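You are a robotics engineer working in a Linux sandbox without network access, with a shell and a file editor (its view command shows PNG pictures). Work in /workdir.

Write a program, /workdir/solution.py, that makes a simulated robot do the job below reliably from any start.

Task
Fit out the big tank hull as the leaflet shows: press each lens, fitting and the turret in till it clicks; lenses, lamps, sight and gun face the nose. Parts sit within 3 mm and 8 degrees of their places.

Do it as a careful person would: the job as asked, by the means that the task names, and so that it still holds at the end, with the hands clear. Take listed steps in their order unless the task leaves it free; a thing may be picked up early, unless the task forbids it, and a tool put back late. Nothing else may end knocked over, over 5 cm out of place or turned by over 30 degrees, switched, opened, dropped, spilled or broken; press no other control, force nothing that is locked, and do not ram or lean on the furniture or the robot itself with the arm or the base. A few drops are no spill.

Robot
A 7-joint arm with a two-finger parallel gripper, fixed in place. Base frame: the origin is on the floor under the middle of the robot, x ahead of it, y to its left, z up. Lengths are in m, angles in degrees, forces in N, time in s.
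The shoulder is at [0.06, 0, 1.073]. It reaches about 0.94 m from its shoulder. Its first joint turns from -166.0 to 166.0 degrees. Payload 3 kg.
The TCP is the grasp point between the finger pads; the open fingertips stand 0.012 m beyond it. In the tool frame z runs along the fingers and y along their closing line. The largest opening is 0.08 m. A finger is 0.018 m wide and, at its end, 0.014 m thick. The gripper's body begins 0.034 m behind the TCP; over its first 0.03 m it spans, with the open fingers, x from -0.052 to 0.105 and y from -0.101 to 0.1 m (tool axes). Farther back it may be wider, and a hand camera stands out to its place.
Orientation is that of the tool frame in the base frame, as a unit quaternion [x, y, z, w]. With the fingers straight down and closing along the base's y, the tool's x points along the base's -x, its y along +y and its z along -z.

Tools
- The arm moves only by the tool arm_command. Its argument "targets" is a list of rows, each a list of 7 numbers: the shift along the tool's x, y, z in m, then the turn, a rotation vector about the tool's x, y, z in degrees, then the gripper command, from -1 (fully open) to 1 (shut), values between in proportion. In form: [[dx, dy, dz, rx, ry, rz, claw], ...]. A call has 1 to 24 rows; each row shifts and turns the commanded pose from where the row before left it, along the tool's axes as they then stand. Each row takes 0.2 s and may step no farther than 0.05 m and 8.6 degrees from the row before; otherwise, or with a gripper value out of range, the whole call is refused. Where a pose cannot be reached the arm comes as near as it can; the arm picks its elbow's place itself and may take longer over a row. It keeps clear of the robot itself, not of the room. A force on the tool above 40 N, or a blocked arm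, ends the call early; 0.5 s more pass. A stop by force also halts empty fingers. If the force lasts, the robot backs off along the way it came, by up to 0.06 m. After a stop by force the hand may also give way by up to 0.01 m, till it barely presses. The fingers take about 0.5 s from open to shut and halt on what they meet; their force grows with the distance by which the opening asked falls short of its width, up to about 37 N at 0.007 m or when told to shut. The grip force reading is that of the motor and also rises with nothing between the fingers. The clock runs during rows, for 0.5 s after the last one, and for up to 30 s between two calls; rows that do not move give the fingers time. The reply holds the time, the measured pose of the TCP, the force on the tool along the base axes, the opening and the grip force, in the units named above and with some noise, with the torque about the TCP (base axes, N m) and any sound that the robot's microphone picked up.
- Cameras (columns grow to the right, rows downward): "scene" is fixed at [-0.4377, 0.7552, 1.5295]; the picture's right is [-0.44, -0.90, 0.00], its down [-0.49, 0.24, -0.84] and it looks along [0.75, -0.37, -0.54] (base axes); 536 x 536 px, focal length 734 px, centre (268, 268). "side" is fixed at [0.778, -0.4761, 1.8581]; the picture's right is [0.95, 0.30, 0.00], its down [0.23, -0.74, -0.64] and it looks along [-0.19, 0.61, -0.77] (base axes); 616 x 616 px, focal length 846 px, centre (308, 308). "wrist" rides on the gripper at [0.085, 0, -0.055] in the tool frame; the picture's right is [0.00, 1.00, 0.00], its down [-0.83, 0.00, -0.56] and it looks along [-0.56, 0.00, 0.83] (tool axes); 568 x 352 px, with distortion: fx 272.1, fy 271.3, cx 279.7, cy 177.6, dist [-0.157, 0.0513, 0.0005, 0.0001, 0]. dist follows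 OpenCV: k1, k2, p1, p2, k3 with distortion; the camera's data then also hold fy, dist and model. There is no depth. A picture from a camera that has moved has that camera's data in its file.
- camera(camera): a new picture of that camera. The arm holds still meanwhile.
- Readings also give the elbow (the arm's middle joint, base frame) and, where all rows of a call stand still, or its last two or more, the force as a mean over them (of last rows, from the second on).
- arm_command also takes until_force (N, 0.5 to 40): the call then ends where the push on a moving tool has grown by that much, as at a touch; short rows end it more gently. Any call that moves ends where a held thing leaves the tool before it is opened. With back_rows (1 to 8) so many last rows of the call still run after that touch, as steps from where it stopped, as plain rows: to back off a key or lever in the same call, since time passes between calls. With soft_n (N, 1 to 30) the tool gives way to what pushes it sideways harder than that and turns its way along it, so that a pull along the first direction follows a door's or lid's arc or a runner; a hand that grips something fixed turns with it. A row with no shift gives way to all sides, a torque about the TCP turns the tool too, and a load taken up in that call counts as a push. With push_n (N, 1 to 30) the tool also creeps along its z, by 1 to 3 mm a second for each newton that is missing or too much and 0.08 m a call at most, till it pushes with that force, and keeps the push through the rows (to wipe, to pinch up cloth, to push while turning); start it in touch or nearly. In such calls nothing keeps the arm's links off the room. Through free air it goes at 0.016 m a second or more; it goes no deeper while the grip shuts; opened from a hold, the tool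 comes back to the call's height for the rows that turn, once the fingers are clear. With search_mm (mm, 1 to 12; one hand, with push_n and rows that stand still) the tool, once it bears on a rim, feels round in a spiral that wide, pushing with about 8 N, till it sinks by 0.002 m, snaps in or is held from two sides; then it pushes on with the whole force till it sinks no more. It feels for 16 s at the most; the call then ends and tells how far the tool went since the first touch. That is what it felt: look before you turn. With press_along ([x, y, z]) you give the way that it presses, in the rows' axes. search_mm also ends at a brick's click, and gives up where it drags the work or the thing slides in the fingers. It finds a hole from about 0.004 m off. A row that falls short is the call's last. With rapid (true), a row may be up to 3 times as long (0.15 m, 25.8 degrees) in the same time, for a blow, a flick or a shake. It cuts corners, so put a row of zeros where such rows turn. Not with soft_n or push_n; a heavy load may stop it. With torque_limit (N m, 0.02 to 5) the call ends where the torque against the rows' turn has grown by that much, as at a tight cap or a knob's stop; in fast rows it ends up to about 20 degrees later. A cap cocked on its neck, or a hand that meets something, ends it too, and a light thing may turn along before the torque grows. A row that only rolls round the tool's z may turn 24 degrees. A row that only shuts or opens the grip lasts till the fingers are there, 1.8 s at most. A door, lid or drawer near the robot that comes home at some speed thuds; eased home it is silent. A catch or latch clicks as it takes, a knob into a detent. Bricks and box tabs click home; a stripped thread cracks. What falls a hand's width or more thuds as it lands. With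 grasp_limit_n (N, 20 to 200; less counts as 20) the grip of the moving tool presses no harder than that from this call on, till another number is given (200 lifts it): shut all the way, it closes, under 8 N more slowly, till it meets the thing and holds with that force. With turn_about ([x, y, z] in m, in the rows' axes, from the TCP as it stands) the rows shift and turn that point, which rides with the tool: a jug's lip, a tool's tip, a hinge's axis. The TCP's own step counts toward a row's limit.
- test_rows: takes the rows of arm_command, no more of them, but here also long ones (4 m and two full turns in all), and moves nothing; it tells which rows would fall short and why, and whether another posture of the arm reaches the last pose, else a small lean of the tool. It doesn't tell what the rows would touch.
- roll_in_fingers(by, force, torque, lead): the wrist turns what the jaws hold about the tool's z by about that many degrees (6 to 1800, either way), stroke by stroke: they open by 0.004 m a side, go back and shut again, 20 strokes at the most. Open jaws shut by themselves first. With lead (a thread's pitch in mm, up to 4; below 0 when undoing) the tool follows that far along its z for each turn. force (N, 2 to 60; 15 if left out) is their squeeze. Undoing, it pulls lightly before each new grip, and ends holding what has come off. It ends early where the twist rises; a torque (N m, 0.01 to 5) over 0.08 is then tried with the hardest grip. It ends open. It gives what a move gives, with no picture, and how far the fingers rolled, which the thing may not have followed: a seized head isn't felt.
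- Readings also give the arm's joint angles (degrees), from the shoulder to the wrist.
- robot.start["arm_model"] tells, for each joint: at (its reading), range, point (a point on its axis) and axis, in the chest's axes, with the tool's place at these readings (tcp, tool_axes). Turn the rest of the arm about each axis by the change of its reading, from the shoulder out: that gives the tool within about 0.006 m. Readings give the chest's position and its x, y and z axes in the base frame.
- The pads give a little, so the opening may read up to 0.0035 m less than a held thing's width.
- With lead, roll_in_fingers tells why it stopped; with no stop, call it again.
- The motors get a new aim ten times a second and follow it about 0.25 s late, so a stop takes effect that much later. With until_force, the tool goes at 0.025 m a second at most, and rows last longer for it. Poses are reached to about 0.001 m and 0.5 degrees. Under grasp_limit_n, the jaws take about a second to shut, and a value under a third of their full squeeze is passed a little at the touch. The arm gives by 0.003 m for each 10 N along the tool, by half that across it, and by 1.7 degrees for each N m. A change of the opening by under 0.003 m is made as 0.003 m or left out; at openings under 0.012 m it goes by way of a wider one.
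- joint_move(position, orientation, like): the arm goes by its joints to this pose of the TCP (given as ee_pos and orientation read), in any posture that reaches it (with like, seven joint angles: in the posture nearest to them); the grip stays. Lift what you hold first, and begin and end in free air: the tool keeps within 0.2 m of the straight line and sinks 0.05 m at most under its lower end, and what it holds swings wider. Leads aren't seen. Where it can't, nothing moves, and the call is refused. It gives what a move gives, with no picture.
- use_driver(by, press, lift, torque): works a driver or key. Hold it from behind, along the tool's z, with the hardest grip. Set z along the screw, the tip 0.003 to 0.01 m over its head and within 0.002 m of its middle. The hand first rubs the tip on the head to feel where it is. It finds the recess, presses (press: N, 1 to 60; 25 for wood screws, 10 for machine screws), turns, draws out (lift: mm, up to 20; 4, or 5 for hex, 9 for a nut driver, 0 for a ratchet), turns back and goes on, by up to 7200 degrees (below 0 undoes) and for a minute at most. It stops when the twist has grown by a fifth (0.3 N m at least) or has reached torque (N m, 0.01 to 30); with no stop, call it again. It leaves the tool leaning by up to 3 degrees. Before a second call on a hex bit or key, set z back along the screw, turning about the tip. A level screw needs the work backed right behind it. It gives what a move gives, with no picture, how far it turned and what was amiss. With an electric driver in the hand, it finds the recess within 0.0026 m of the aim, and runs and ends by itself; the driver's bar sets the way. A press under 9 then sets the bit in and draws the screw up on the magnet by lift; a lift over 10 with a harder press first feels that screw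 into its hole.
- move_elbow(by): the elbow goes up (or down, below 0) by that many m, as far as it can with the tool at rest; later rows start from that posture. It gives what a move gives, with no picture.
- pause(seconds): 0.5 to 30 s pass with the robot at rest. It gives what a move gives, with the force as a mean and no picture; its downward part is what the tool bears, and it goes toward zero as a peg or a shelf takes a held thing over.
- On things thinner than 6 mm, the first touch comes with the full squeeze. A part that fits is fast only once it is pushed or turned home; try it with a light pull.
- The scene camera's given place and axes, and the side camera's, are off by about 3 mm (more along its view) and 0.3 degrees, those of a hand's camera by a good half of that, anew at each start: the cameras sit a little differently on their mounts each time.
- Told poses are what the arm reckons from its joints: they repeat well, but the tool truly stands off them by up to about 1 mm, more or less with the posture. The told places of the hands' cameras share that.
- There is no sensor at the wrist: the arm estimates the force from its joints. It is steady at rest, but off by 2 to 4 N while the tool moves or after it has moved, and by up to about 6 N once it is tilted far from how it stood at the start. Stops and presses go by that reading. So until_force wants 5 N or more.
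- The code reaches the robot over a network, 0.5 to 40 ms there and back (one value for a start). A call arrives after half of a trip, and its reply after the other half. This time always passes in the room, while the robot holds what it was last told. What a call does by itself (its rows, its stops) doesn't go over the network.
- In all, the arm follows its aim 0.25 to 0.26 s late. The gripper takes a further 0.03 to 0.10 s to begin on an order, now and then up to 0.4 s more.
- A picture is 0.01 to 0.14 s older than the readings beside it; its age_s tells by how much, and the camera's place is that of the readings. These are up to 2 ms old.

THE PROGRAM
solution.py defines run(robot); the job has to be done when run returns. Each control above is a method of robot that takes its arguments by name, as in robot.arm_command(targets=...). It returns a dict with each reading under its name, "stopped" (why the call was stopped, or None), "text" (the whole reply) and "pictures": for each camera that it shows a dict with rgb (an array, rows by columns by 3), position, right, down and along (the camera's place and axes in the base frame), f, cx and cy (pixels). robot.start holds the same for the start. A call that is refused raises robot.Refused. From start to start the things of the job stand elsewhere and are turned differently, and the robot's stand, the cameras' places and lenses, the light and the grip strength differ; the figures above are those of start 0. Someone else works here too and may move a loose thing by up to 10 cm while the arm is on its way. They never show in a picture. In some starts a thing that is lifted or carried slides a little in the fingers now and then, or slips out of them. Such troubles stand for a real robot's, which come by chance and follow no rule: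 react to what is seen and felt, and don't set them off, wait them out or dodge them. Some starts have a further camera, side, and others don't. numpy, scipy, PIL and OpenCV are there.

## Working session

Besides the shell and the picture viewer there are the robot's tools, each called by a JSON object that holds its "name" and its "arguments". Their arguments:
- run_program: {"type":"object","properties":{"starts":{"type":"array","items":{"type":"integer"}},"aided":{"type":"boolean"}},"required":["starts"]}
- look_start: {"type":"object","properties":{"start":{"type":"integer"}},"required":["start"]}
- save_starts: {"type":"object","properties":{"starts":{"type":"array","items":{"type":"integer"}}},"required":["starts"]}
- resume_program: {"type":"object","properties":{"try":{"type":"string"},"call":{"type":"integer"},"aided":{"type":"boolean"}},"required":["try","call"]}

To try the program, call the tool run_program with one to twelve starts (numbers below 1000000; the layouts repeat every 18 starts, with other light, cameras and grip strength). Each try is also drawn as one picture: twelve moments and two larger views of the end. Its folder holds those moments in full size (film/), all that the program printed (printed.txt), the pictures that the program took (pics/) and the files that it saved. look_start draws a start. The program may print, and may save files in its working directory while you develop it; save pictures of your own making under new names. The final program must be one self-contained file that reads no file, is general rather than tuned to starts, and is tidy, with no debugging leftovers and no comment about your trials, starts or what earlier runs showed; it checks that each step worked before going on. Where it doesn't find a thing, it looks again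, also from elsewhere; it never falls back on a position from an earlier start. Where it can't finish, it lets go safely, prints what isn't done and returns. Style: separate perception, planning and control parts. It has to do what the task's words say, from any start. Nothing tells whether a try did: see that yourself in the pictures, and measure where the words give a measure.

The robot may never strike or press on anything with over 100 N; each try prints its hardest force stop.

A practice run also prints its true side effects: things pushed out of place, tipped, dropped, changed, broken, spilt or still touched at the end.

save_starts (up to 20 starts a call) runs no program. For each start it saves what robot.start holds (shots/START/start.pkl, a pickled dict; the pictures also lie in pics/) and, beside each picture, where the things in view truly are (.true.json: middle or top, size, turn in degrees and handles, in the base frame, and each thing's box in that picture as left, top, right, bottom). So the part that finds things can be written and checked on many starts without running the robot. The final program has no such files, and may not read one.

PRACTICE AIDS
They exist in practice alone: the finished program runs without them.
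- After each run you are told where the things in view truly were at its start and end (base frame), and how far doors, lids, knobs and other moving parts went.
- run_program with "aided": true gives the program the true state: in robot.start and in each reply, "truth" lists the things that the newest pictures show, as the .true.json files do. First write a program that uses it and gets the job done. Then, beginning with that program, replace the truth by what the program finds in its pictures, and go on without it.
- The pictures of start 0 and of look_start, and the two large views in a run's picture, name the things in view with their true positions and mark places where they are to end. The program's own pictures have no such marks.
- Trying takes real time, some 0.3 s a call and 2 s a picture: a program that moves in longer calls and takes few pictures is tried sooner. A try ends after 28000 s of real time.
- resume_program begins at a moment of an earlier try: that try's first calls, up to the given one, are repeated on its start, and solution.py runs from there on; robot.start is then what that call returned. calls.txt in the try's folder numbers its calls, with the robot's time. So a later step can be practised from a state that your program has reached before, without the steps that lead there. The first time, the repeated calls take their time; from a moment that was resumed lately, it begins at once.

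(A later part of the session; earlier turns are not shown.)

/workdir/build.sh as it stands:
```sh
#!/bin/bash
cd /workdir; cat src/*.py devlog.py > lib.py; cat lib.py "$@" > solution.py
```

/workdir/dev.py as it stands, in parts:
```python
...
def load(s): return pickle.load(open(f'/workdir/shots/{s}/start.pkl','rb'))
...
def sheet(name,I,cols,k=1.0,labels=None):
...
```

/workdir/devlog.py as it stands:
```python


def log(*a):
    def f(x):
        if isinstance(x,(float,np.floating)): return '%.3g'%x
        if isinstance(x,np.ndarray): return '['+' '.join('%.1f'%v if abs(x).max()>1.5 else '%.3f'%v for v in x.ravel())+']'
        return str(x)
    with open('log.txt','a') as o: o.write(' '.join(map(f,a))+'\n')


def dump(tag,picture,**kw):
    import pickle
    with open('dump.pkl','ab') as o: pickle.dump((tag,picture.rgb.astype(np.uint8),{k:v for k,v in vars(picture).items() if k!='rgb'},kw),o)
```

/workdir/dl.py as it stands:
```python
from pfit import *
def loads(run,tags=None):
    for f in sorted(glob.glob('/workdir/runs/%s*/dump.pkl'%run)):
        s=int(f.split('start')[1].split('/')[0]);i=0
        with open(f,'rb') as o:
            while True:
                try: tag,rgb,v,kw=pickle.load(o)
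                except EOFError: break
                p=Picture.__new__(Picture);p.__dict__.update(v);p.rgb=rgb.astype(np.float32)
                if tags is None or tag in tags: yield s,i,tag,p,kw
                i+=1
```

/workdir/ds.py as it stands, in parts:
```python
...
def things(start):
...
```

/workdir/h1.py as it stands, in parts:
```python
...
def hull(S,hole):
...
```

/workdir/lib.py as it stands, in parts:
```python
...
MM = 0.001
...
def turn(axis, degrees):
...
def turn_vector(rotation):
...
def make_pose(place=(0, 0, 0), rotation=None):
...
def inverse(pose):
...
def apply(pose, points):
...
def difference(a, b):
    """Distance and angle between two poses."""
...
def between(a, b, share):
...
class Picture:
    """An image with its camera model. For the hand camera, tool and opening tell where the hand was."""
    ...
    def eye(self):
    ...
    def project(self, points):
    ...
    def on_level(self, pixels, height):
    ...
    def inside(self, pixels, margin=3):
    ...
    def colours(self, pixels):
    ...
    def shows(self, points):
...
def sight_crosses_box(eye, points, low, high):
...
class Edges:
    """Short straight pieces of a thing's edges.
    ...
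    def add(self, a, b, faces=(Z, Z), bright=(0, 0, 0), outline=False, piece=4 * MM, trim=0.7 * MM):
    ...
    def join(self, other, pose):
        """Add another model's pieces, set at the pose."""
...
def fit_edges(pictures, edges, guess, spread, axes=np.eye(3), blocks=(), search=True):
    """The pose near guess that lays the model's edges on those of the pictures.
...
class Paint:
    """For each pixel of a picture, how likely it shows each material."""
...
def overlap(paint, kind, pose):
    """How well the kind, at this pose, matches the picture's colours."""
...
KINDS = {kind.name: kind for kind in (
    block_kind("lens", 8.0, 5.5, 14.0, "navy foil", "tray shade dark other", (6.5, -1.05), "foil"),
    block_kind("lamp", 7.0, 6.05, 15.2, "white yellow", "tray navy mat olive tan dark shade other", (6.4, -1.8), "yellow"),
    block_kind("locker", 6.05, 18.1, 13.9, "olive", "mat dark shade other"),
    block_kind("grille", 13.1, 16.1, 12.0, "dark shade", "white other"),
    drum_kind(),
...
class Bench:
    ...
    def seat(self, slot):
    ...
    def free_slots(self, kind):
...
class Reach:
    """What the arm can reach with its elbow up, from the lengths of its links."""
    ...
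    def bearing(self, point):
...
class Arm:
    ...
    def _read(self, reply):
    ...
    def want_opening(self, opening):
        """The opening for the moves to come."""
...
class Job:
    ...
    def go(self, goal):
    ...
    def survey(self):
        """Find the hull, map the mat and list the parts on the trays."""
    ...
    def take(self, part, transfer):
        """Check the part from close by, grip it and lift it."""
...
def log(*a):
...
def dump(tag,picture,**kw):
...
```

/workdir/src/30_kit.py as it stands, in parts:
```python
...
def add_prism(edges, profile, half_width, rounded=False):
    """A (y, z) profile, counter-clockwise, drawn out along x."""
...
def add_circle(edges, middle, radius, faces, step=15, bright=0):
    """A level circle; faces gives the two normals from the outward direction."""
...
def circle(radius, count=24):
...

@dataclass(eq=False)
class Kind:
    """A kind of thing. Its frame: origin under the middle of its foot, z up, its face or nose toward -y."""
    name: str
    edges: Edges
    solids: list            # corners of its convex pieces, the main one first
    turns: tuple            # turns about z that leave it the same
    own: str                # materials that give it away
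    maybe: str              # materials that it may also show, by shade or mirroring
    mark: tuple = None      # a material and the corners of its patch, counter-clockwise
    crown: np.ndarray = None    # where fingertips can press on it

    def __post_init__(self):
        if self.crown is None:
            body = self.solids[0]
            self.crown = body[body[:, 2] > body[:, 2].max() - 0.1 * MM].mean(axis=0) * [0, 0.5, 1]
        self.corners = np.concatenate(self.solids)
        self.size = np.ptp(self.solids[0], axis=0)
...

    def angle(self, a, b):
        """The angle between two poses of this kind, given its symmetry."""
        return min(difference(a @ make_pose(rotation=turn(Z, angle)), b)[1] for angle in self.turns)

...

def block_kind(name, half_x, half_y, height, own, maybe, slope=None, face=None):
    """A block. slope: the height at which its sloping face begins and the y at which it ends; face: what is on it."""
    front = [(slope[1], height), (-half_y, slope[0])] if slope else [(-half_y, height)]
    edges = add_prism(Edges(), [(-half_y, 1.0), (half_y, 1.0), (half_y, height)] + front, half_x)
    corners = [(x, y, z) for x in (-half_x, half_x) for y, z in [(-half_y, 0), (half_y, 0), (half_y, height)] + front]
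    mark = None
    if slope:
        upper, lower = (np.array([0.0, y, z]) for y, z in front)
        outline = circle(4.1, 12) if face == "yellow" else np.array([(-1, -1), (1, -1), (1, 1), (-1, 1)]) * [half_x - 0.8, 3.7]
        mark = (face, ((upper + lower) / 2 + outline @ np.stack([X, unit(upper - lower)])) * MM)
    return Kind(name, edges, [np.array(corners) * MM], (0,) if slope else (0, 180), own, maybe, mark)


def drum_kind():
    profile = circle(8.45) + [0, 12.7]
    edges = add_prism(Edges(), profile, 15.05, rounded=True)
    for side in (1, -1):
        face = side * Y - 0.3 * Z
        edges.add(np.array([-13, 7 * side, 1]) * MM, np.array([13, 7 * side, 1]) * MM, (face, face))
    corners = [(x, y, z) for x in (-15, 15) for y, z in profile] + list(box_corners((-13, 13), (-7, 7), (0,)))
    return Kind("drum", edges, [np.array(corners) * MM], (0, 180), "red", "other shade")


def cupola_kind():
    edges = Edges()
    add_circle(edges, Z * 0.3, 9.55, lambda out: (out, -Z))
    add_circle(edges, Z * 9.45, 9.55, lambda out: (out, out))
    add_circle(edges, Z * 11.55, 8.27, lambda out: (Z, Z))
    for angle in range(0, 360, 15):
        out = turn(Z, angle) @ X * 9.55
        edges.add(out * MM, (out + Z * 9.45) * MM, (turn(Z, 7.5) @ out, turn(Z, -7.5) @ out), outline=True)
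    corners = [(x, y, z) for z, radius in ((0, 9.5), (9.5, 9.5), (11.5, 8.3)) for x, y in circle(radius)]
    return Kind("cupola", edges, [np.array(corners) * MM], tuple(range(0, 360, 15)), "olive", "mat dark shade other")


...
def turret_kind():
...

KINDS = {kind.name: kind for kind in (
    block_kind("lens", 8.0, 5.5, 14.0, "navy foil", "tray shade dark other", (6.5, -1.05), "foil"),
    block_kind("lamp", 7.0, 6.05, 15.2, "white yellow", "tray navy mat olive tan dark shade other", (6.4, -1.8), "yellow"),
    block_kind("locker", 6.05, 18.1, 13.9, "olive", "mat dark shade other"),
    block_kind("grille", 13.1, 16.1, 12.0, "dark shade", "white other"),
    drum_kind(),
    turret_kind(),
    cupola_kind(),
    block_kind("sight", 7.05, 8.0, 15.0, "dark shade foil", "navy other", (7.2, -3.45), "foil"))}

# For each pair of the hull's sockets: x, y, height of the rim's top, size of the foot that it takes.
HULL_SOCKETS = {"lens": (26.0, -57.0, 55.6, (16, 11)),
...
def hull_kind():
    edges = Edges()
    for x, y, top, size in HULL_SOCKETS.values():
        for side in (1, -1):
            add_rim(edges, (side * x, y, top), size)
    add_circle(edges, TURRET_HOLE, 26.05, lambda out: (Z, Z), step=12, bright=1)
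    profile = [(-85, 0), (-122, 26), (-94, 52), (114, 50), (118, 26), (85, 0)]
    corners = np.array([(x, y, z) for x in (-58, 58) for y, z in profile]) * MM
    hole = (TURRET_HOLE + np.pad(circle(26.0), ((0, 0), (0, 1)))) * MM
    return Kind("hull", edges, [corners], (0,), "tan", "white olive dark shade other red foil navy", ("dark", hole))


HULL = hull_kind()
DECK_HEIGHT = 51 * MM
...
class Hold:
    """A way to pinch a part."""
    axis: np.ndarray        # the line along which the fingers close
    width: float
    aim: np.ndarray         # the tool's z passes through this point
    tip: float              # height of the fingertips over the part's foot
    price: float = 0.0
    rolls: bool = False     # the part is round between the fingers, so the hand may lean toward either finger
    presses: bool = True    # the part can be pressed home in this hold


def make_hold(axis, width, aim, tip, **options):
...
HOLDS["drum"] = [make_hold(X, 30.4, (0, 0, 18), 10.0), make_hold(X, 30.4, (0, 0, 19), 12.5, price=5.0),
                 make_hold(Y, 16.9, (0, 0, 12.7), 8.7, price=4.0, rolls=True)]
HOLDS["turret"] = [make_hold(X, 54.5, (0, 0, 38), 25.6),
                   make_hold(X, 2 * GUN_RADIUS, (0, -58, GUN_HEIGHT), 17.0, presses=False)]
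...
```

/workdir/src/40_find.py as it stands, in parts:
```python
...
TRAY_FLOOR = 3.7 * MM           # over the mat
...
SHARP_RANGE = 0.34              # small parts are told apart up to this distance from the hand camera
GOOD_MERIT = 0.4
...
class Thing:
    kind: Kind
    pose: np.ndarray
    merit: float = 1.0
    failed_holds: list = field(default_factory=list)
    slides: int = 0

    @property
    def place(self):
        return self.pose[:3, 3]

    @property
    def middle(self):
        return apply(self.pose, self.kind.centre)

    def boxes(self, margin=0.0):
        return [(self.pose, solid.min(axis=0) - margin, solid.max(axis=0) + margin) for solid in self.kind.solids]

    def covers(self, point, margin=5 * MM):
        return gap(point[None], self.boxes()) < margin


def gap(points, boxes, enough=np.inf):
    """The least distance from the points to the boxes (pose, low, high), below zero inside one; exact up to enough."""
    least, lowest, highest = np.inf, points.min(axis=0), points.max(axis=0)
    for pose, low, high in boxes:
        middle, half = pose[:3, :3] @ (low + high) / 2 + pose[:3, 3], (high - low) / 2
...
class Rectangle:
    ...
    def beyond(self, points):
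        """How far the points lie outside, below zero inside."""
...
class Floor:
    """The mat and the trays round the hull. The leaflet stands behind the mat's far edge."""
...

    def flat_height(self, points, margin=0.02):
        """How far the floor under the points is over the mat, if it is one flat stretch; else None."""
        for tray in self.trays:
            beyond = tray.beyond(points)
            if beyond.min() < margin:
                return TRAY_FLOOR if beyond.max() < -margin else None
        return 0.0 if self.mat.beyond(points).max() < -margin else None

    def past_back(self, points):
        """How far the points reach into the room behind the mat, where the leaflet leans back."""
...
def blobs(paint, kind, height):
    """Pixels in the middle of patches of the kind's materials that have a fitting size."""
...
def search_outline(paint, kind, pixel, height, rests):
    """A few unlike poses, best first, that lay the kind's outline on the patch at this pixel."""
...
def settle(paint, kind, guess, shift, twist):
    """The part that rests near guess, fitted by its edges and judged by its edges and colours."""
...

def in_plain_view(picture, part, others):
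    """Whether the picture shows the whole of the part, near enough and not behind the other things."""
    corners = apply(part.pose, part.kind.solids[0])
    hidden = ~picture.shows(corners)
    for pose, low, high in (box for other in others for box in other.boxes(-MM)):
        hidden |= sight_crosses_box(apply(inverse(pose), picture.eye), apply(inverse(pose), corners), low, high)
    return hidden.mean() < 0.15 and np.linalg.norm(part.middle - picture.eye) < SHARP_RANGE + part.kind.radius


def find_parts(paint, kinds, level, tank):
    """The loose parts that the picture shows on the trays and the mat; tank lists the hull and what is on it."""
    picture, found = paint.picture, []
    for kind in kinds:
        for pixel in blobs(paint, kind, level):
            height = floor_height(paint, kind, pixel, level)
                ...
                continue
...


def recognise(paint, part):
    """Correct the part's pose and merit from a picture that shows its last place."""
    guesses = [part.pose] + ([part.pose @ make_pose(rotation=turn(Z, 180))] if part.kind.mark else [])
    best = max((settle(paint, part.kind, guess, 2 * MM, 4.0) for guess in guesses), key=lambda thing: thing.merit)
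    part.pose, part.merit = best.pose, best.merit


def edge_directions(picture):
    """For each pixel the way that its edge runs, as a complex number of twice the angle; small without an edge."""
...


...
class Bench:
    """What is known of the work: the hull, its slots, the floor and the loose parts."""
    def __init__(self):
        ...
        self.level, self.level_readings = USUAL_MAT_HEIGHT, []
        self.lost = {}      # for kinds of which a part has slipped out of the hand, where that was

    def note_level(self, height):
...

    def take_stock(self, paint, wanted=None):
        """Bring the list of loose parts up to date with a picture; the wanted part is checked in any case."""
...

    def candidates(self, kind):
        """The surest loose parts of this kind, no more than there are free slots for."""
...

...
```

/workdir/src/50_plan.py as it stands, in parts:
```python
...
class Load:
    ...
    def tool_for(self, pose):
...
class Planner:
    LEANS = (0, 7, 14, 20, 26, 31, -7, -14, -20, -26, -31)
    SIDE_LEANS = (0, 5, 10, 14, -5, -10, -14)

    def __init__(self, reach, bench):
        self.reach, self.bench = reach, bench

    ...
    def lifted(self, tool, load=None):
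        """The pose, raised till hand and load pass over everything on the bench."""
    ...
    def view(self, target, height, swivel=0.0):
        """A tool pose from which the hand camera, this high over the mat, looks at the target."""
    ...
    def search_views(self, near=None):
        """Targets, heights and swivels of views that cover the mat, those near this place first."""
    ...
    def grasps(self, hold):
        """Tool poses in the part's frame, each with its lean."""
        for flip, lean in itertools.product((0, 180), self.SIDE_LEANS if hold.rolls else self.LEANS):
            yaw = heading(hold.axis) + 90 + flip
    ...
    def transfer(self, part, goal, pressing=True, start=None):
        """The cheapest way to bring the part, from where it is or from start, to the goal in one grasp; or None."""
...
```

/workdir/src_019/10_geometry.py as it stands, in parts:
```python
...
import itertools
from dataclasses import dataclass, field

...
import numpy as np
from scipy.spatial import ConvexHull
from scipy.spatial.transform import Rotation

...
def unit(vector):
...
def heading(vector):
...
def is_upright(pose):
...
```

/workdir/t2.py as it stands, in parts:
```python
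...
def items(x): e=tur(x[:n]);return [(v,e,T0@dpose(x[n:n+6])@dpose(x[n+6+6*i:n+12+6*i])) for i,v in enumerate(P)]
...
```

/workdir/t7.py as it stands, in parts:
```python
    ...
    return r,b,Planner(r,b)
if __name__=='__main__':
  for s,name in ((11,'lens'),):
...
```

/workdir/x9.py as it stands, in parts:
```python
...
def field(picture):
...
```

```bash
cd /workdir && python - <<'E'
def sub(f,a,b,n=1):
    s=open(f).read(); assert s.count(a)>=1,(f,a); open(f,'w').write(s.replace(a,b,n))
sub('src/30_kit.py','''    presses: bool = True    # the part can be pressed home in this hold
''','''    presses: bool = True    # the part can be pressed home in this hold
    leans: tuple = (0, 7, 14, 20, 26, 31)
''')
sub('src/30_kit.py','''price=4.0, rolls=True)]''','''price=4.0, rolls=True, leans=(0, 5, 10, 14))]''')
sub('src/30_kit.py','''HOLDS["turret"] = [make_hold(X, 54.5, (0, 0, 38), 25.6),''','''HOLDS["turret"] = [make_hold(X, 54.3, (0, 0, 40), 27.8, leans=(0, 7)),
                   make_hold(X, 54.5, (0, 0, 38), 25.6, leans=(14, 20, 26, 31)),''')
sub('src/50_plan.py','''    LEANS = (0, 7, 14, 20, 26, 31, -7, -14, -20, -26, -31)
    SIDE_LEANS = (0, 5, 10, 14, -5, -10, -14)

''','')
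sub('src/50_plan.py','self.SIDE_LEANS if hold.rolls else self.LEANS','sorted({*hold.leans, *np.negative(hold.leans)})')
E
cat > h_drop.py <<'E'

def run(robot):
    import pickle
    job=Job(robot);arm=job.arm;bench=job.bench
    rng=np.random.default_rng(int(abs(robot.start['ee_pos'][0])*1e6))
    job.survey()
    places=[]
    for part in sorted(bench.loose,key=lambda p:p.kind.radius):
        if part.kind.name=='turret' or part not in bench.loose: continue
        slot=min(bench.free_slots(part.kind),key=lambda s:np.linalg.norm(bench.seat(s)[:3,3]-part.place))
        tr=job.plan.transfer(part,bench.seat(slot))
        if not tr: continue
        try: job.take(part,tr)
        except Setback as e: continue
        goal=job.plan.lifted(job.load.tool_for(bench.seat(slot)@tr.turn),job.load)
        route=job.plan.route(arm.tool,goal,job.load)
        rows=[];last=arm.tool
        for g in route:
            d,a=difference(last,g);c=int(np.ceil(max(d/.045,a/8)-1e-6))
            P=[last]+[between(last,g,(i+1)/c) for i in range(c)]
            rows+=[[*(inverse(x)@y)[:3,3],*turn_vector((inverse(x)@y)[:3,:3])] for x,y in zip(P,P[1:])];last=g
        rows=rows[:24];k=rng.integers(1,len(rows)+1)
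        op=1-(job.load.width+.006)/.04
        r=robot.arm_command(targets=[[*map(float,x),1.0 if i<k else op] for i,x in enumerate(rows)]+([[0,0,0,0,0,0,op]] if len(rows)<24 else []))
        arm._read(r);job.load=None;log('DROP',part.kind.name,k,len(rows),r.get('heard'))
    arm.want_opening(.08)
    for t,h,sw in job.plan.search_views()[:16]+[(bench.hull.place+d*bench.floor.outward,.22,s) for d in (-.05,.05) for s in (70,-70)]:
        job.go(job.plan.view(t,h,sw))
        r=robot.camera(camera='wrist')
        dump('data',Picture(r['pictures']['wrist'],arm.tool@arm.mount,arm.tool,arm.opening),truth=r.get('truth'),hull=bench.hull.pose,level=bench.level,floor=vars(bench.floor.mat))
E
./build.sh h_drop.py
```

```text
(no output)
```

{"name": "run_program", "arguments": {"starts": [108,110,105,102], "aided": true}}

```text
start 108: the program ran to its end; ended at 219 s after 153 calls; force stops 0; side effects: none; picture: runs/021_start108/film.png
truly, at the start (base frame, m): big tank hull middle [0.57, 0.363, 0.769], turned -37.0 degrees; foil lens block middle [0.358, 0.473, 0.752], turned -61.0 degrees; foil lens block middle [0.647, 0.147, 0.752], turned -51.0 degrees; model headlamp middle [0.326, 0.541, 0.753], turned -73.0 degrees; model headlamp middle [0.69, 0.105, 0.753], turned -35.0 degrees; big stowage locker middle [0.43, 0.507, 0.752], turned -62.0 degrees; big stowage locker middle [0.693, 0.2, 0.752], turned -49.0 degrees; engine grille middle [0.394, 0.584, 0.752], turned -70.0 degrees; engine grille middle [0.751, 0.248, 0.752], turned -41.0 degrees; model fuel drum middle [0.505, 0.548, 0.756], turned -59.0 degrees; model fuel drum middle [0.8, 0.295, 0.756], turned -50.0 degrees; big gun turret middle [0.822, 0.16, 0.767], turned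 -45.0 degrees; foil gun sight middle [0.734, 0.057, 0.753], turned -50.0 degrees; round cupola middle [0.471, 0.621, 0.751], turned -65.0 degrees; blue kitting tray middle [0.415, 0.55, 0.747], turned -65.0 degrees
truly, at the end (base frame, m): big tank hull middle [0.57, 0.363, 0.769], turned -37.0 degrees; foil lens block middle [0.359, 0.472, 0.752], turned -60.0 degrees; foil lens block middle [0.657, 0.155, 0.751], turned -51.0 degrees; model headlamp middle [0.326, 0.54, 0.753], turned -73.0 degrees; model headlamp middle [0.597, 0.229, 0.749], turned -34.0 degrees; big stowage locker middle [0.458, 0.48, 0.751], turned -21.0 degrees; big stowage locker middle [0.693, 0.2, 0.752], turned -49.0 degrees; engine grille middle [0.429, 0.562, 0.752], turned -65.0 degrees; engine grille middle [0.623, 0.396, 0.801], turned -37.0 degrees; model fuel drum middle [0.475, 0.607, 0.756], turned -59.0 degrees; model fuel drum middle [0.744, 0.335, 0.75], turned -41.0 degrees; big gun turret middle [0.822, 0.16, 0.767], turned -45.0 degrees; foil gun sight middle [0.667, 0.214, 0.753], turned -43.0 degrees; round cupola middle [0.574, 0.385, 0.799], turned -71.0 degrees; leaflet middle [0.794, 0.554, 0.883], turned -46.0 degrees; blue kitting tray middle [0.415, 0.55, 0.747], turned -65.0 degrees

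start 110: the program ran to its end; ended at 233 s after 170 calls; force stops 0; side effects: none; picture: runs/021_start110/film.png
truly, at the start (base frame, m): big tank hull middle [0.26, 0.604, 0.769], turned 10.0 degrees; foil lens block middle [0.07, 0.523, 0.752], turned 5.0 degrees; foil lens block middle [0.46, 0.489, 0.752], turned 0.0 degrees; model headlamp middle [-0.005, 0.521, 0.753], turned -7.0 degrees; model headlamp middle [0.52, 0.495, 0.753], turned 16.0 degrees; big stowage locker middle [0.069, 0.603, 0.752], turned 4.0 degrees; big stowage locker middle [0.448, 0.558, 0.752], turned 2.0 degrees; engine grille middle [-0.016, 0.601, 0.752], turned -4.0 degrees; engine grille middle [0.449, 0.634, 0.752], turned 10.0 degrees; model fuel drum middle [0.062, 0.688, 0.756], turned 7.0 degrees; model fuel drum middle [0.444, 0.701, 0.756], turned 1.0 degrees; big gun turret middle [0.562, 0.632, 0.767], turned 6.0 degrees; foil gun sight middle [0.585, 0.498, 0.753], turned 1.0 degrees; round cupola middle [-0.018, 0.686, 0.751], turned 1.0 degrees; blue kitting tray middle [0.514, 0.6, 0.747], turned 6.0 degrees
truly, at the end (base frame, m): big tank hull middle [0.26, 0.604, 0.769], turned 10.0 degrees; foil lens block middle [0.071, 0.523, 0.752], turned 4.0 degrees; foil lens block middle [0.458, 0.485, 0.752], turned -2.0 degrees; model headlamp middle [0.232, 0.511, 0.801], turned 5.0 degrees; model headlamp middle [0.532, 0.486, 0.752], turned 64.0 degrees; big stowage locker middle [0.149, 0.602, 0.748], turned 7.0 degrees; big stowage locker middle [0.342, 0.6, 0.748], turned 9.0 degrees; engine grille middle [0.033, 0.619, 0.752], turned -1.0 degrees; engine grille middle [0.334, 0.659, 0.748], turned 10.0 degrees; model fuel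 drum middle [0.044, 0.763, 0.75], turned 28.0 degrees; model fuel drum middle [0.438, 0.685, 0.754], turned 149.0 degrees; big gun turret middle [0.562, 0.632, 0.767], turned 6.0 degrees; foil gun sight middle [0.586, 0.499, 0.753], turned 0.0 degrees; round cupola middle [0.011, 0.536, 0.755], turned -101.0 degrees; leaflet middle [0.234, 0.857, 0.883], turned 2.0 degrees; blue kitting tray middle [0.024, 0.607, 0.747], turned 1.0 degrees

start 105: the program ran to its end; ended at 248 s after 160 calls; force stops 0; side effects: none; picture: runs/021_start105/film.png
truly, at the start (base frame, m): big tank hull middle [0.616, 0.327, 0.769], turned 136.0 degrees; foil lens block middle [0.457, 0.421, 0.752], turned -20.0 degrees; foil lens block middle [0.665, 0.169, 0.752], turned -47.0 degrees; model headlamp middle [0.388, 0.451, 0.753], turned -32.0 degrees; model headlamp middle [0.711, 0.13, 0.753], turned -31.0 degrees; big stowage locker middle [0.489, 0.494, 0.752], turned -21.0 degrees; big stowage locker middle [0.707, 0.226, 0.752], turned -45.0 degrees; engine grille middle [0.412, 0.528, 0.752], turned -29.0 degrees; engine grille middle [0.762, 0.277, 0.752], turned -37.0 degrees; model fuel drum middle [0.519, 0.574, 0.756], turned -18.0 degrees; model fuel drum middle [0.808, 0.328, 0.756], turned -46.0 degrees; big gun turret middle [0.838, 0.195, 0.767], turned -41.0 degrees; foil gun sight middle [0.758, 0.086, 0.753], turned -46.0 degrees; round cupola middle [0.446, 0.606, 0.751], turned -24.0 degrees; blue kitting tray middle [0.45, 0.517, 0.747], turned -24.0 degrees
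truly, at the end (base frame, m): big tank hull middle [0.616, 0.327, 0.769], turned 136.0 degrees; foil lens block middle [0.572, 0.4, 0.747], turned 104.0 degrees; foil lens block middle [0.68, 0.327, 0.8], turned 107.0 degrees; model headlamp middle [0.476, 0.454, 0.753], turned -100.0 degrees; model headlamp middle [0.712, 0.142, 0.753], turned -22.0 degrees; big stowage locker middle [0.582, 0.362, 0.801], turned -45.0 degrees; big stowage locker middle [0.669, 0.281, 0.748], turned -33.0 degrees; engine grille middle [0.537, 0.354, 0.748], turned -41.0 degrees; engine grille middle [0.762, 0.277, 0.752], turned -37.0 degrees; model fuel drum middle [0.576, 0.459, 0.75], turned -153.0 degrees; model fuel drum middle [0.698, 0.294, 0.756], turned -157.0 degrees; big gun turret middle [0.838, 0.195, 0.767], turned -41.0 degrees; foil gun sight middle [0.696, 0.244, 0.753], turned 65.0 degrees; round cupola middle [0.471, 0.593, 0.755], turned 75.0 degrees; leaflet middle [0.809, 0.57, 0.883], turned -45.0 degrees; blue kitting tray middle [0.783, 0.207, 0.747], turned -41.0 degrees

start 102: the program ran to its end; ended at 233 s after 170 calls; force stops 0; side effects: none; picture: runs/021_start102/film.png
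truly, at the start (base frame, m): big tank hull middle [0.612, 0.403, 0.769], turned -61.0 degrees; foil lens block middle [0.399, 0.435, 0.752], turned -33.0 degrees; foil lens block middle [0.65, 0.179, 0.752], turned -53.0 degrees; model headlamp middle [0.339, 0.48, 0.753], turned -45.0 degrees; model headlamp middle [0.691, 0.135, 0.753], turned -37.0 degrees; big stowage locker middle [0.447, 0.499, 0.752], turned -34.0 degrees; big stowage locker middle [0.697, 0.231, 0.752], turned -51.0 degrees; engine grille middle [0.379, 0.55, 0.752], turned -42.0 degrees; engine grille middle [0.757, 0.277, 0.752], turned -43.0 degrees; model fuel drum middle [0.494, 0.57, 0.756], turned -31.0 degrees; model fuel drum middle [0.808, 0.322, 0.756], turned -52.0 degrees; big gun turret middle [0.825, 0.186, 0.767], turned -47.0 degrees; foil gun sight middle [0.734, 0.086, 0.753], turned -52.0 degrees; round cupola middle [0.43, 0.618, 0.751], turned -37.0 degrees
truly, at the end (base frame, m): big tank hull middle [0.612, 0.403, 0.769], turned -61.0 degrees; foil lens block middle [0.477, 0.499, 0.751], turned 39.0 degrees; foil lens block middle [0.539, 0.35, 0.796], turned -139.0 degrees; model headlamp middle [0.339, 0.48, 0.753], turned -45.0 degrees; model headlamp middle [0.691, 0.135, 0.753], turned -37.0 degrees; big stowage locker middle [0.447, 0.499, 0.752], turned -34.0 degrees; big stowage locker middle [0.668, 0.3, 0.748], turned -56.0 degrees; engine grille middle [0.604, 0.486, 0.748], turned -62.0 degrees; engine grille middle [0.697, 0.351, 0.748], turned 100.0 degrees; model fuel drum middle [0.614, 0.521, 0.752], turned 55.0 degrees; model fuel drum middle [0.79, 0.345, 0.76], turned -83.0 degrees; big gun turret middle [0.825, 0.186, 0.767], turned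 -47.0 degrees; foil gun sight middle [0.716, 0.166, 0.753], turned -53.0 degrees; round cupola middle [0.478, 0.582, 0.751], turned -26.0 degrees; leaflet middle [0.796, 0.554, 0.883], turned -45.0 degrees; blue kitting tray middle [0.414, 0.53, 0.747], turned -37.0 degrees
```

```bash
cd /workdir && cat > a2.py <<'E'
from dl import *
D={}
for s,i,t,p,kw in loads('021',('data',)):
    D.setdefault(s,[]).append((p,kw))
T=D[102][0][1]['truth'];print(type(T)); T=T if isinstance(T,list) else T['things']
print([x for x in T if 'lens' in x['name']][:2])
ims=[];lab=[]
for s,L in D.items():
    th={}
    for p,kw in L:
        for x in (kw['truth'] if isinstance(kw['truth'],list) else kw['truth']['things']): th[(x['name'],tuple(np.round(x['centre'],2)))]=x
    for x in th.values():
        if any(k in x['name'] for k in('hull','tray','leaflet','turret')): continue
        c=np.array(x['centre']);tilt=x.get('tilt',x.get('tilt_deg',0))
        if tilt<5 and c[2]<.77: continue
        ok=[p for p,kw in L if p.inside(p.project(c),30) and p.shows(c[None])[0]]
        p=min(ok,key=lambda p:np.linalg.norm(p.eye-c));u,v=p.project(c).astype(int)
        ims.append(p.rgb[v-28:v+28,u-28:u+28].astype(np.uint8));lab.append('%d %s %.0f'%(s%100,x['name'].split()[-1][:4],tilt))
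dev.sheet('a2',ims,6,3,lab)
E
python a2.py; grep -h DROP runs/021*/log.txt | awk '{print $5}' | sort | uniq -c
```

```text
<class 'list'>
[{'name': 'foil lens block', 'centre': [0.477, 0.499, 0.751], 'size': [0.016, 0.011, 0.014], 'yaw': 39.0, 'tilt': 90, 'foot_top_z': [0.745, 0.756]}, {'name': 'foil lens block', 'centre': [0.539, 0.35, 0.796], 'size': [0.016, 0.011, 0.014], 'yaw': -139.0, 'tilt': 164, 'foot_top_z': [0.786, 0.805]}]
     45 None
```

View /workdir/v/a2.png

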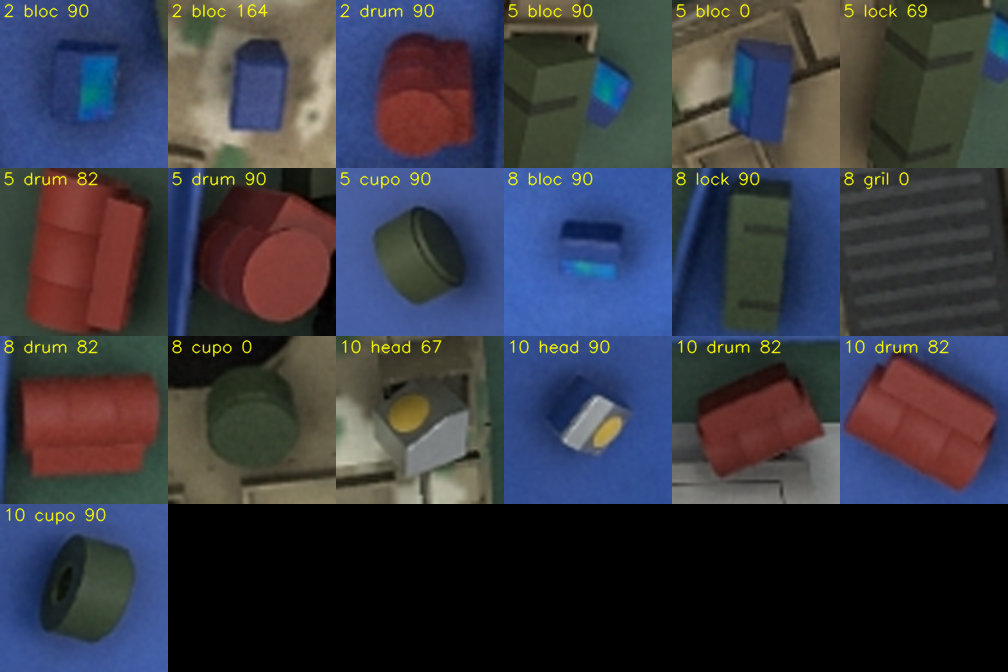

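```bash
cd /workdir && cat > a3.py <<'E'
from dl import *
ims=[]
for s,i,t,p,kw in loads('021',('data',)):
    for x in kw['truth']:
        k='locker' if 'locker' in x['name'] else 'grille' if 'grille' in x['name'] else None
        if not k or x.get('tilt',0)>2: continue
        K=KINDS[k];c=np.array(x['centre'])
        if np.linalg.norm(p.eye-c)>.2 or not p.inside(p.project(c),40) or not p.shows(c[None])[0]: continue
        P=make_pose(c-K.centre,turn(Z,x['yaw']))
        f=fit_edges([p],K.edges,P,[.001,.001,.0005,0,0,1])
        if f.support<.85: continue
        g=np.stack(np.meshgrid(np.arange(-20,20,.1),np.arange(-20,20,.1)),-1)*MM
        pts=np.concatenate([g,np.full(g.shape[:2]+(1,),K.size[2])],-1)
        im=p.colours(p.project(apply(f.pose,pts)));ims.append((k,im))
out=[]
for k in('locker','grille'):
    L=[im for kk,im in ims if kk==k];L+=[im[::-1,::-1] for im in L];m=np.mean(L,0);print(k,len(L));out.append(np.clip(m*2.5,0,255).astype(np.uint8))
    pr=m[:,170:230].mean((1,2));d=np.gradient(pr)
    print([(round(j*.1-20,1),round(d[j],1)) for j in range(201,399) if abs(d[j])>.25 and abs(d[j])>=abs(d[j-1]) and abs(d[j])>abs(d[j+1])])
dev.sheet('a3',out,2,.8)
E
python a3.py
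```

```text
locker 6
[(8.7, np.float32(-1.8)), (11.3, np.float32(1.9)), (16.8, np.float32(0.3)), (17.9, np.float32(-1.9)), (18.8, np.float32(0.8))]
grille 10
[(1.0, np.float32(1.7)), (2.6, np.float32(-1.9)), (4.8, np.float32(1.7)), (6.2, np.float32(-1.7)), (8.5, np.float32(1.8)), (10.0, np.float32(-1.6)), (12.2, np.float32(1.8)), (13.7, np.float32(-1.7)), (15.8, np.float32(0.6)), (16.9, np.float32(1.2)), (18.1, np.float32(0.7)), (19.7, np.float32(0.3))]
```

View /workdir/v/a3.png

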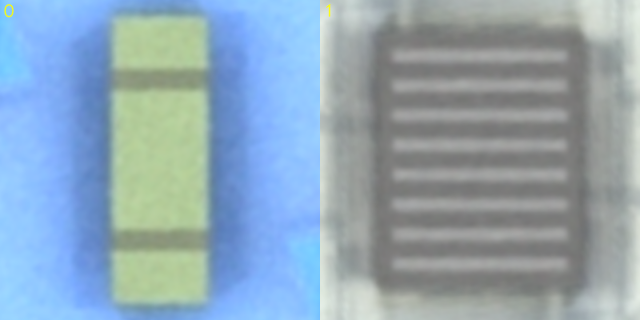

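```bash
cd /workdir && cp -r src src_020 && python - <<'E'
def sub(f,a,b,n=1):
    s=open(f).read(); assert s.count(a)>=1,(f,a); open(f,'w').write(s.replace(a,b,n))
def cut(f,a,b,new):
    s=open(f).read(); i=s.index(a); j=s.index(b,i) if b else len(s); open(f,'w').write(s[:i]+new+s[j:])
sub('src/10_geometry.py','from dataclasses import dataclass, field','from dataclasses import dataclass, field, replace')
sub('src/10_geometry.py','from scipy.spatial import ConvexHull\n','')
f='src/30_kit.py'
cut(f,'    mark: tuple = None      # a material','    def angle(','''    falls: tuple = ()       # the turns (axis, angle) that bring it into the other poses in which it may lie
    mark: tuple = None      # a material and the corners of its patch, counter-clockwise
    crown: np.ndarray = None                        # where fingertips can press on it
    details: Edges = field(default_factory=Edges)   # fine lines that tell its top from its foot

    def __post_init__(self):
        body = self.solids[0]
        self.corners = np.concatenate(self.solids)
        self.size = np.ptp(body, axis=0)
        self.centre = body.min(axis=0) + self.size / 2
        self.grain = float(self.size.min()) / 12
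        self.radius = float(np.linalg.norm(self.corners - self.centre, axis=1).max())
        self.rests = [np.eye(4)] + [make_pose(-(body @ turn(*fall)[2]).min() * Z, turn(*fall)) for fall in self.falls]
        if self.crown is None:
            self.crown = body[body[:, 2] > body[:, 2].max() - 0.1 * MM].mean(axis=0) * [0, 0.5, 1]

''')
cut(f,'def block_kind(','def drum_kind','''def block_edges_and_corners(half_x, profile):
    edges = add_prism(Edges(), [(y, max(z, 1.0)) for y, z in profile], half_x)
    return edges, [np.array([(x, y, z) for x in (-half_x, half_x) for y, z in profile]) * MM]


def striped_block_kind(name, half_x, half_y, height, own, maybe, stripes, width):
    """A block with stripes across its top at these y, and at their opposites."""
    details = Edges()
    for y in (side * (middle + edge * width / 2) for middle in stripes for side in (1, -1) for edge in (1, -1)):
        details.add(np.array([-5.5, y, height]) * MM, np.array([5.5, y, height]) * MM)
    shape = block_edges_and_corners(half_x, [(-half_y, 0), (half_y, 0), (half_y, height), (-half_y, height)])
    return Kind(name, *shape, (0, 180), own, maybe, ((Y, 90), (Y, 180), (X, 90)), details=details)


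def sloped_block_kind(name, half_x, half_y, height, own, maybe, slope, face):
    """A block with a sloping face. slope: the height at which it begins and the y at which it ends."""
    upper, lower = np.array([0.0, slope[1], height]), np.array([0.0, -half_y, slope[0]])
    rise = unit(upper - lower)
    outline = circle(4.1, 12) if face == "yellow" else np.array([(-1, -1), (1, -1), (1, 1), (-1, 1)]) * [half_x - 0.8, 3.7]
    mark = (face, ((upper + lower) / 2 + outline @ np.stack([X, rise])) * MM)
    falls = ((Y, 90), (Y, -90), (X, -90), (X, 90), (X, 180 - heading(rise[1:])), (X, 180))
    shape = block_edges_and_corners(half_x, [(-half_y, 0), (half_y, 0), (half_y, height), upper[1:], lower[1:]])
    return Kind(name, *shape, (0,), own, maybe, falls, mark)


''')
sub(f,'''    return Kind("drum", edges, [np.array(corners) * MM], (0, 180), "red", "other shade")''',
'''    details = add_prism(Edges(), [(-7, 0), (7, 0), (7, 4), (-7, 4)], 13)
    details.faces[details.faces[..., 2] > 0.5] = 0.0
    return Kind("drum", edges, [np.array(corners) * MM], (0, 180), "red", "other shade", ((X, 82), (Y, 90)), details=details)''')
sub(f,'''    return Kind("cupola", edges, [np.array(corners) * MM], tuple(range(0, 360, 15)), "olive", "mat dark shade other")''',
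'''    hole = Edges()
    add_circle(hole, np.zeros(3), 3.6, lambda out: (-Z, -Z), step=30, bright=1)
    return Kind("cupola", edges, [np.array(corners) * MM], tuple(range(0, 360, 15)), "olive", "mat dark shade other",
                ((X, 90), (X, 180)), details=hole)''')
cut(f,'KINDS = {','# For each pair','''KINDS = {kind.name: kind for kind in (
    sloped_block_kind("lens", 8.0, 5.5, 14.0, "navy foil", "tray shade dark other", (6.5, -1.05), "foil"),
    sloped_block_kind("lamp", 7.0, 6.05, 15.2, "white yellow", "tray navy mat olive tan dark shade other", (6.4, -1.8), "yellow"),
    striped_block_kind("locker", 6.05, 18.1, 13.9, "olive", "mat dark shade other", (10.0,), 2.6),
    striped_block_kind("grille", 13.1, 16.1, 12.0, "dark shade", "white other", (1.8, 5.5, 9.25, 12.95), 1.5),
    drum_kind(),
    turret_kind(),
    cupola_kind(),
    sloped_block_kind("sight", 7.05, 8.0, 15.0, "dark shade foil", "navy other", (7.2, -3.45), "foil"))}

''')
sub(f,'''red foil navy", ("dark", hole))''','''red foil navy", mark=("dark", hole))''')
cut(f,'''@dataclass(eq=False)
class Hold:''',None,'')
s=open(f).read();open(f,'w').write(s.rstrip()+'\n')

f='src/40_find.py'
sub(f,'''    failed_holds: list = field(default_factory=list)
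    slides: int = 0
''','''    doubtful: bool = False      # it may have fallen over, so it wants a look from several sides
    failed_grasps: list = field(default_factory=list)
    slides: int = 0
''')
sub(f,'''    def boxes(self, margin=0.0):''','''    @property
    def body(self):
        return apply(self.pose, self.kind.solids[0])

    def boxes(self, margin=0.0):''')
sub(f,'''        return gap(point[None], self.boxes()) < margin
''','''        return gap(point[None], self.boxes()) < margin

    def hides(self, eye, points):
        back = inverse(self.pose)
        return np.any([sight_crosses_box(apply(back, eye), apply(back, points), low, high)
                       for _, low, high in self.boxes(-MM)], axis=0)
''')
cut(f,'def in_plain_view(','def find_parts','''def in_plain_view(picture, part, others):
    """Whether the picture shows the whole of the part, near enough and not behind the other things."""
    hidden = np.any([~picture.shows(part.body)] + [other.hides(picture.eye, part.body) for other in others], axis=0)
    return hidden.mean() < 0.15 and np.linalg.norm(part.middle - picture.eye) < SHARP_RANGE + part.kind.radius


''')
sub(f,'''    guesses = [part.pose] + ([part.pose @ make_pose(rotation=turn(Z, 180))] if part.kind.mark else [])
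''','''    reversals = (0, 180) if part.kind.mark and is_upright(part.pose) else (0,)
    guesses = [part.pose @ make_pose(rotation=turn(Z, angle)) for angle in reversals]
''')
sub(f,'''def edge_directions(''','''def identify(paints, part, loosely):
    """The part as several pictures show it, upright or fallen; loosely allows for an uneven bed."""
    kind, pictures = part.kind, [paint.picture for paint in paints]
    edges = Edges().join(kind.edges, np.eye(4)).join(kind.details, np.eye(4))
    spread = [2 * MM, 2 * MM, 3 * MM, 8, 8, 5] if loosely else [1.5 * MM, 1.5 * MM, 1.5 * MM, 0, 0, 5]
    guesses = []
    for paint, rest in itertools.product(paints, kind.rests):
        pixel = paint.picture.project(part.middle)
        for pose in search_outline(paint, kind, pixel, part.body[:, 2].min(), [rest]):
            if all(kind.angle(pose, other) > 15 or difference(pose, other)[0] > 4 * MM for other in guesses):
                guesses.append(pose)
    guesses.sort(key=lambda pose: -sum(overlap(paint, kind, pose) for paint in paints))
    found = [Thing(kind, part.pose, 0.0)]
    for guess in guesses[:24]:
        fit = fit_edges(pictures, edges, guess, spread)
        overlaps = sorted(overlap(paint, kind, fit.pose) for paint in paints)
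        found.append(Thing(kind, fit.pose, fit.support * np.mean(overlaps[-2:] + overlaps) * min(1.0, fit.pieces / 24)))
    found.sort(key=lambda thing: -thing.merit * (1.08 if is_upright(thing.pose) else 1.0))
    log("  identify", kind.name, *["%.2f:%.0f" % (t.merit, np.degrees(np.arccos(np.clip(t.pose[2, 2], -1, 1)))) for t in found[:5]])
    return found[0]


def edge_directions(''')
sub(f,'''        self.lost = {}      # for kinds of which a part has slipped out of the hand, where that was
''','')
cut(f,'    def take_stock(','    def candidates(','''    def on_hull(self, point):
        return bool(np.all(np.abs(apply(inverse(self.hull.pose), point)[:2]) < HULL.size[:2] / 2)
                    and point[2] > self.level + 0.03)

    def take_stock(self, paint, wanted=None):
        """Bring the list of loose parts up to date with a picture; the wanted part is checked in any case."""
        picture, tank = paint.picture, self.tank()
        shown = [part for part in self.loose if part is wanted or in_plain_view(picture, part, tank)]
        unseen = [part for part in self.loose if part not in shown]
        for part in shown:
            recognise(paint, part)
        kinds = list(dict.fromkeys(slot.kind for slot in self.slots if not slot.filled))
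        found = [part for part in find_parts(paint, kinds, self.level, tank) if part.merit > GOOD_MERIT]

        def rank(part):
            return part.merit + 4 * part.kind.radius + 0.1 * (part in shown) + 0.5 * (not is_upright(part.pose))

        self.loose = []
        for part in sorted([part for part in shown if part.merit > 0.7 * GOOD_MERIT] + unseen + found, key=rank, reverse=True):
            if not any(other.covers(part.middle) or part.covers(other.middle)
                       or (part in found and other.hides(picture.eye, part.middle)) for other in self.loose):
                self.loose.append(part)
        for part in found:
            if part in self.loose and wanted and wanted not in self.loose and part.kind is wanted.kind and part.covers(wanted.middle):
                wanted.pose, wanted.merit = part.pose, part.merit
                self.loose[self.loose.index(part)] = wanted
        log("  stock", *["%s%s %.2f" % ("+" if p in found else "" if p in self.loose else "-", p.kind.name, p.merit) for p in dict.fromkeys(shown + unseen + self.loose) if p in shown or p in found or p not in self.loose])

    def strays(self, paint, kind):
        """What may be unlisted parts of this kind, lying anyhow on the floor or on the hull; the likeliest first."""
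        picture, found = paint.picture, []
        for pixel in blobs(paint, kind, self.level + DECK_HEIGHT / 2):
            point = picture.on_level(pixel, self.level + DECK_HEIGHT + kind.centre[2])
            if not self.on_hull(point):
                point = picture.on_level(pixel, self.level + kind.centre[2])
                if self.floor.beyond(point) > 0.06 or self.floor.past_back(point[None]) > 0.02:
                    continue
            if (np.linalg.norm(point - picture.eye) > SHARP_RANGE
                    or any(other.hides(picture.eye, point) for other in self.tank()[1:] + self.loose)):
                continue
            height = self.level + (DECK_HEIGHT if self.on_hull(point) else self.floor.height(point))
            found += [max((settle(paint, kind, pose, 1.5 * kind.grain, 5.0)
                           for pose in search_outline(paint, kind, pixel, height, kind.rests)),
                          key=lambda part: part.merit, default=Thing(kind, np.eye(4), 0.0))]
        return sorted((part for part in found if part.merit > 0.7 * GOOD_MERIT), key=lambda part: -part.merit)

''')
sub(f,'''    def flat_height(''','''    def beyond(self, point):
        """How far the point lies outside the mat and the trays."""
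        return float(min(area.beyond(point) for area in [self.mat] + self.trays))

    def height(self, point):
        return TRAY_FLOOR if any(tray.beyond(point) < 0 for tray in self.trays) else 0.0

    def flat_height(''')
E
./build.sh; cat > a4.py <<'E'
from dl import *
import sys,time,os
NM={'lens':'lens','headlamp':'lamp','locker':'locker','grille':'grille','drum':'drum','sight':'sight','cupola':'cupola','turret':'turret'}
def scene(run='021'):
    D={}
    for s,i,t,p,kw in loads(run,('data',)): D.setdefault(s,[]).append((p,kw))
    for s,L in D.items():
        th={}
        for p,kw in L:
            for x in kw['truth']:
                k=[v for n,v in NM.items() if n in x['name']]
                if k and not any(y['name']==x['name'] and np.linalg.norm(np.subtract(y['centre'],x['centre']))<.004 for y in th.values()): th[len(th)]=dict(x,k=k[0])
        b=Bench();b.hull=Thing(HULL,L[0][1]['hull']);b.level=L[0][1]['level'];P=[Paint(p) for p,_ in L]
        r=Reach(dev.load(s%18));b.floor=Floor(P,b.hull,r.bearing(b.hull.place))
        yield s,b,P,list(th.values())
if __name__=='__main__':
  for s,b,P,T in scene():
    if str(s) not in sys.argv[1:]: continue
    tur=[x for x in T if x['k']=='turret'][0];K=KINDS['turret']
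    for pa in P: b.take_stock(pa)
    b.loose=[x for x in b.loose if x.kind is K]
    for k in ('lens','lamp','locker','grille','drum','cupola','sight'):
        K=KINDS[k];t=time.time();S=[x for pa in P for x in b.strays(pa,K)];t1=(time.time()-t)/len(P)
        out=[]
        for x in T:
            if x['k']!=k: continue
            c=np.array(x['centre']);near=[y for y in S if np.linalg.norm(y.middle-c)<.012];S=[y for y in S if y not in near]
            V=sorted([pa for pa in P if pa.picture.inside(pa.picture.project(c),25) and pa.picture.shows(c[None])[0] and not(b.hull.hides(pa.picture.eye,c) and c[2]<.78)],key=lambda pa:np.linalg.norm(pa.picture.eye-c))[:3]
            txt='t%d%s n%d'%(x.get('tilt',0),'H' if c[2]>.78 else '',len(near))
            if near:
                r=identify(V,near[0],b.on_hull(c));txt+=' -> t%.0f m%.2f e%.1f'%(np.degrees(np.arccos(np.clip(r.pose[2,2],-1,1))),r.merit,np.linalg.norm(r.middle-c)*1e3)
            out.append(txt)
        F=[]
        for y in sorted(S,key=lambda y:-y.merit):
            if all(np.linalg.norm(y.middle-z.middle)>.015 for z in F) and all(np.linalg.norm(y.middle-x['centre'])>.015 for x in T): F.append(y)
        print(s,k,' | '.join(out),' false',['%.2f%s'%(y.merit,'H'*b.on_hull(y.middle)) for y in F],'%.1fs'%t1)
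E
(python a4.py 102 105 > a4a.txt 2>&1 &) ; OMP_NUM_THREADS=1 timeout 550 python a4.py 108 110; sleep 20; cat a4a.txt
```

```text
Traceback (most recent call last):
  File "/workdir/a4.py", line 1, in <module>
    from dl import *
  File "/workdir/dl.py", line 1, in <module>
    from pfit import *
  File "/workdir/pfit.py", line 2, in <module>
    from lib import *
  File "/workdir/lib.py", line 1211, in <module>
    class Transfer:
  File "/workdir/lib.py", line 1213, in Transfer
    hold: Hold
          ^^^^
NameError: name 'Hold' is not definedTraceback (most recent call last):
  File "/workdir/a4.py", line 1, in <module>
    from dl import *
  File "/workdir/dl.py", line 1, in <module>
    from pfit import *
  File "/workdir/pfit.py", line 2, in <module>
    from lib import *
  File "/workdir/lib.py", line 1211, in <module>
    class Transfer:
    ...<6 lines>...
        cost: float
  File "/workdir/lib.py", line 1213, in Transfer
    hold: Hold
          ^^^^
NameError: name 'Hold' is not defined
```

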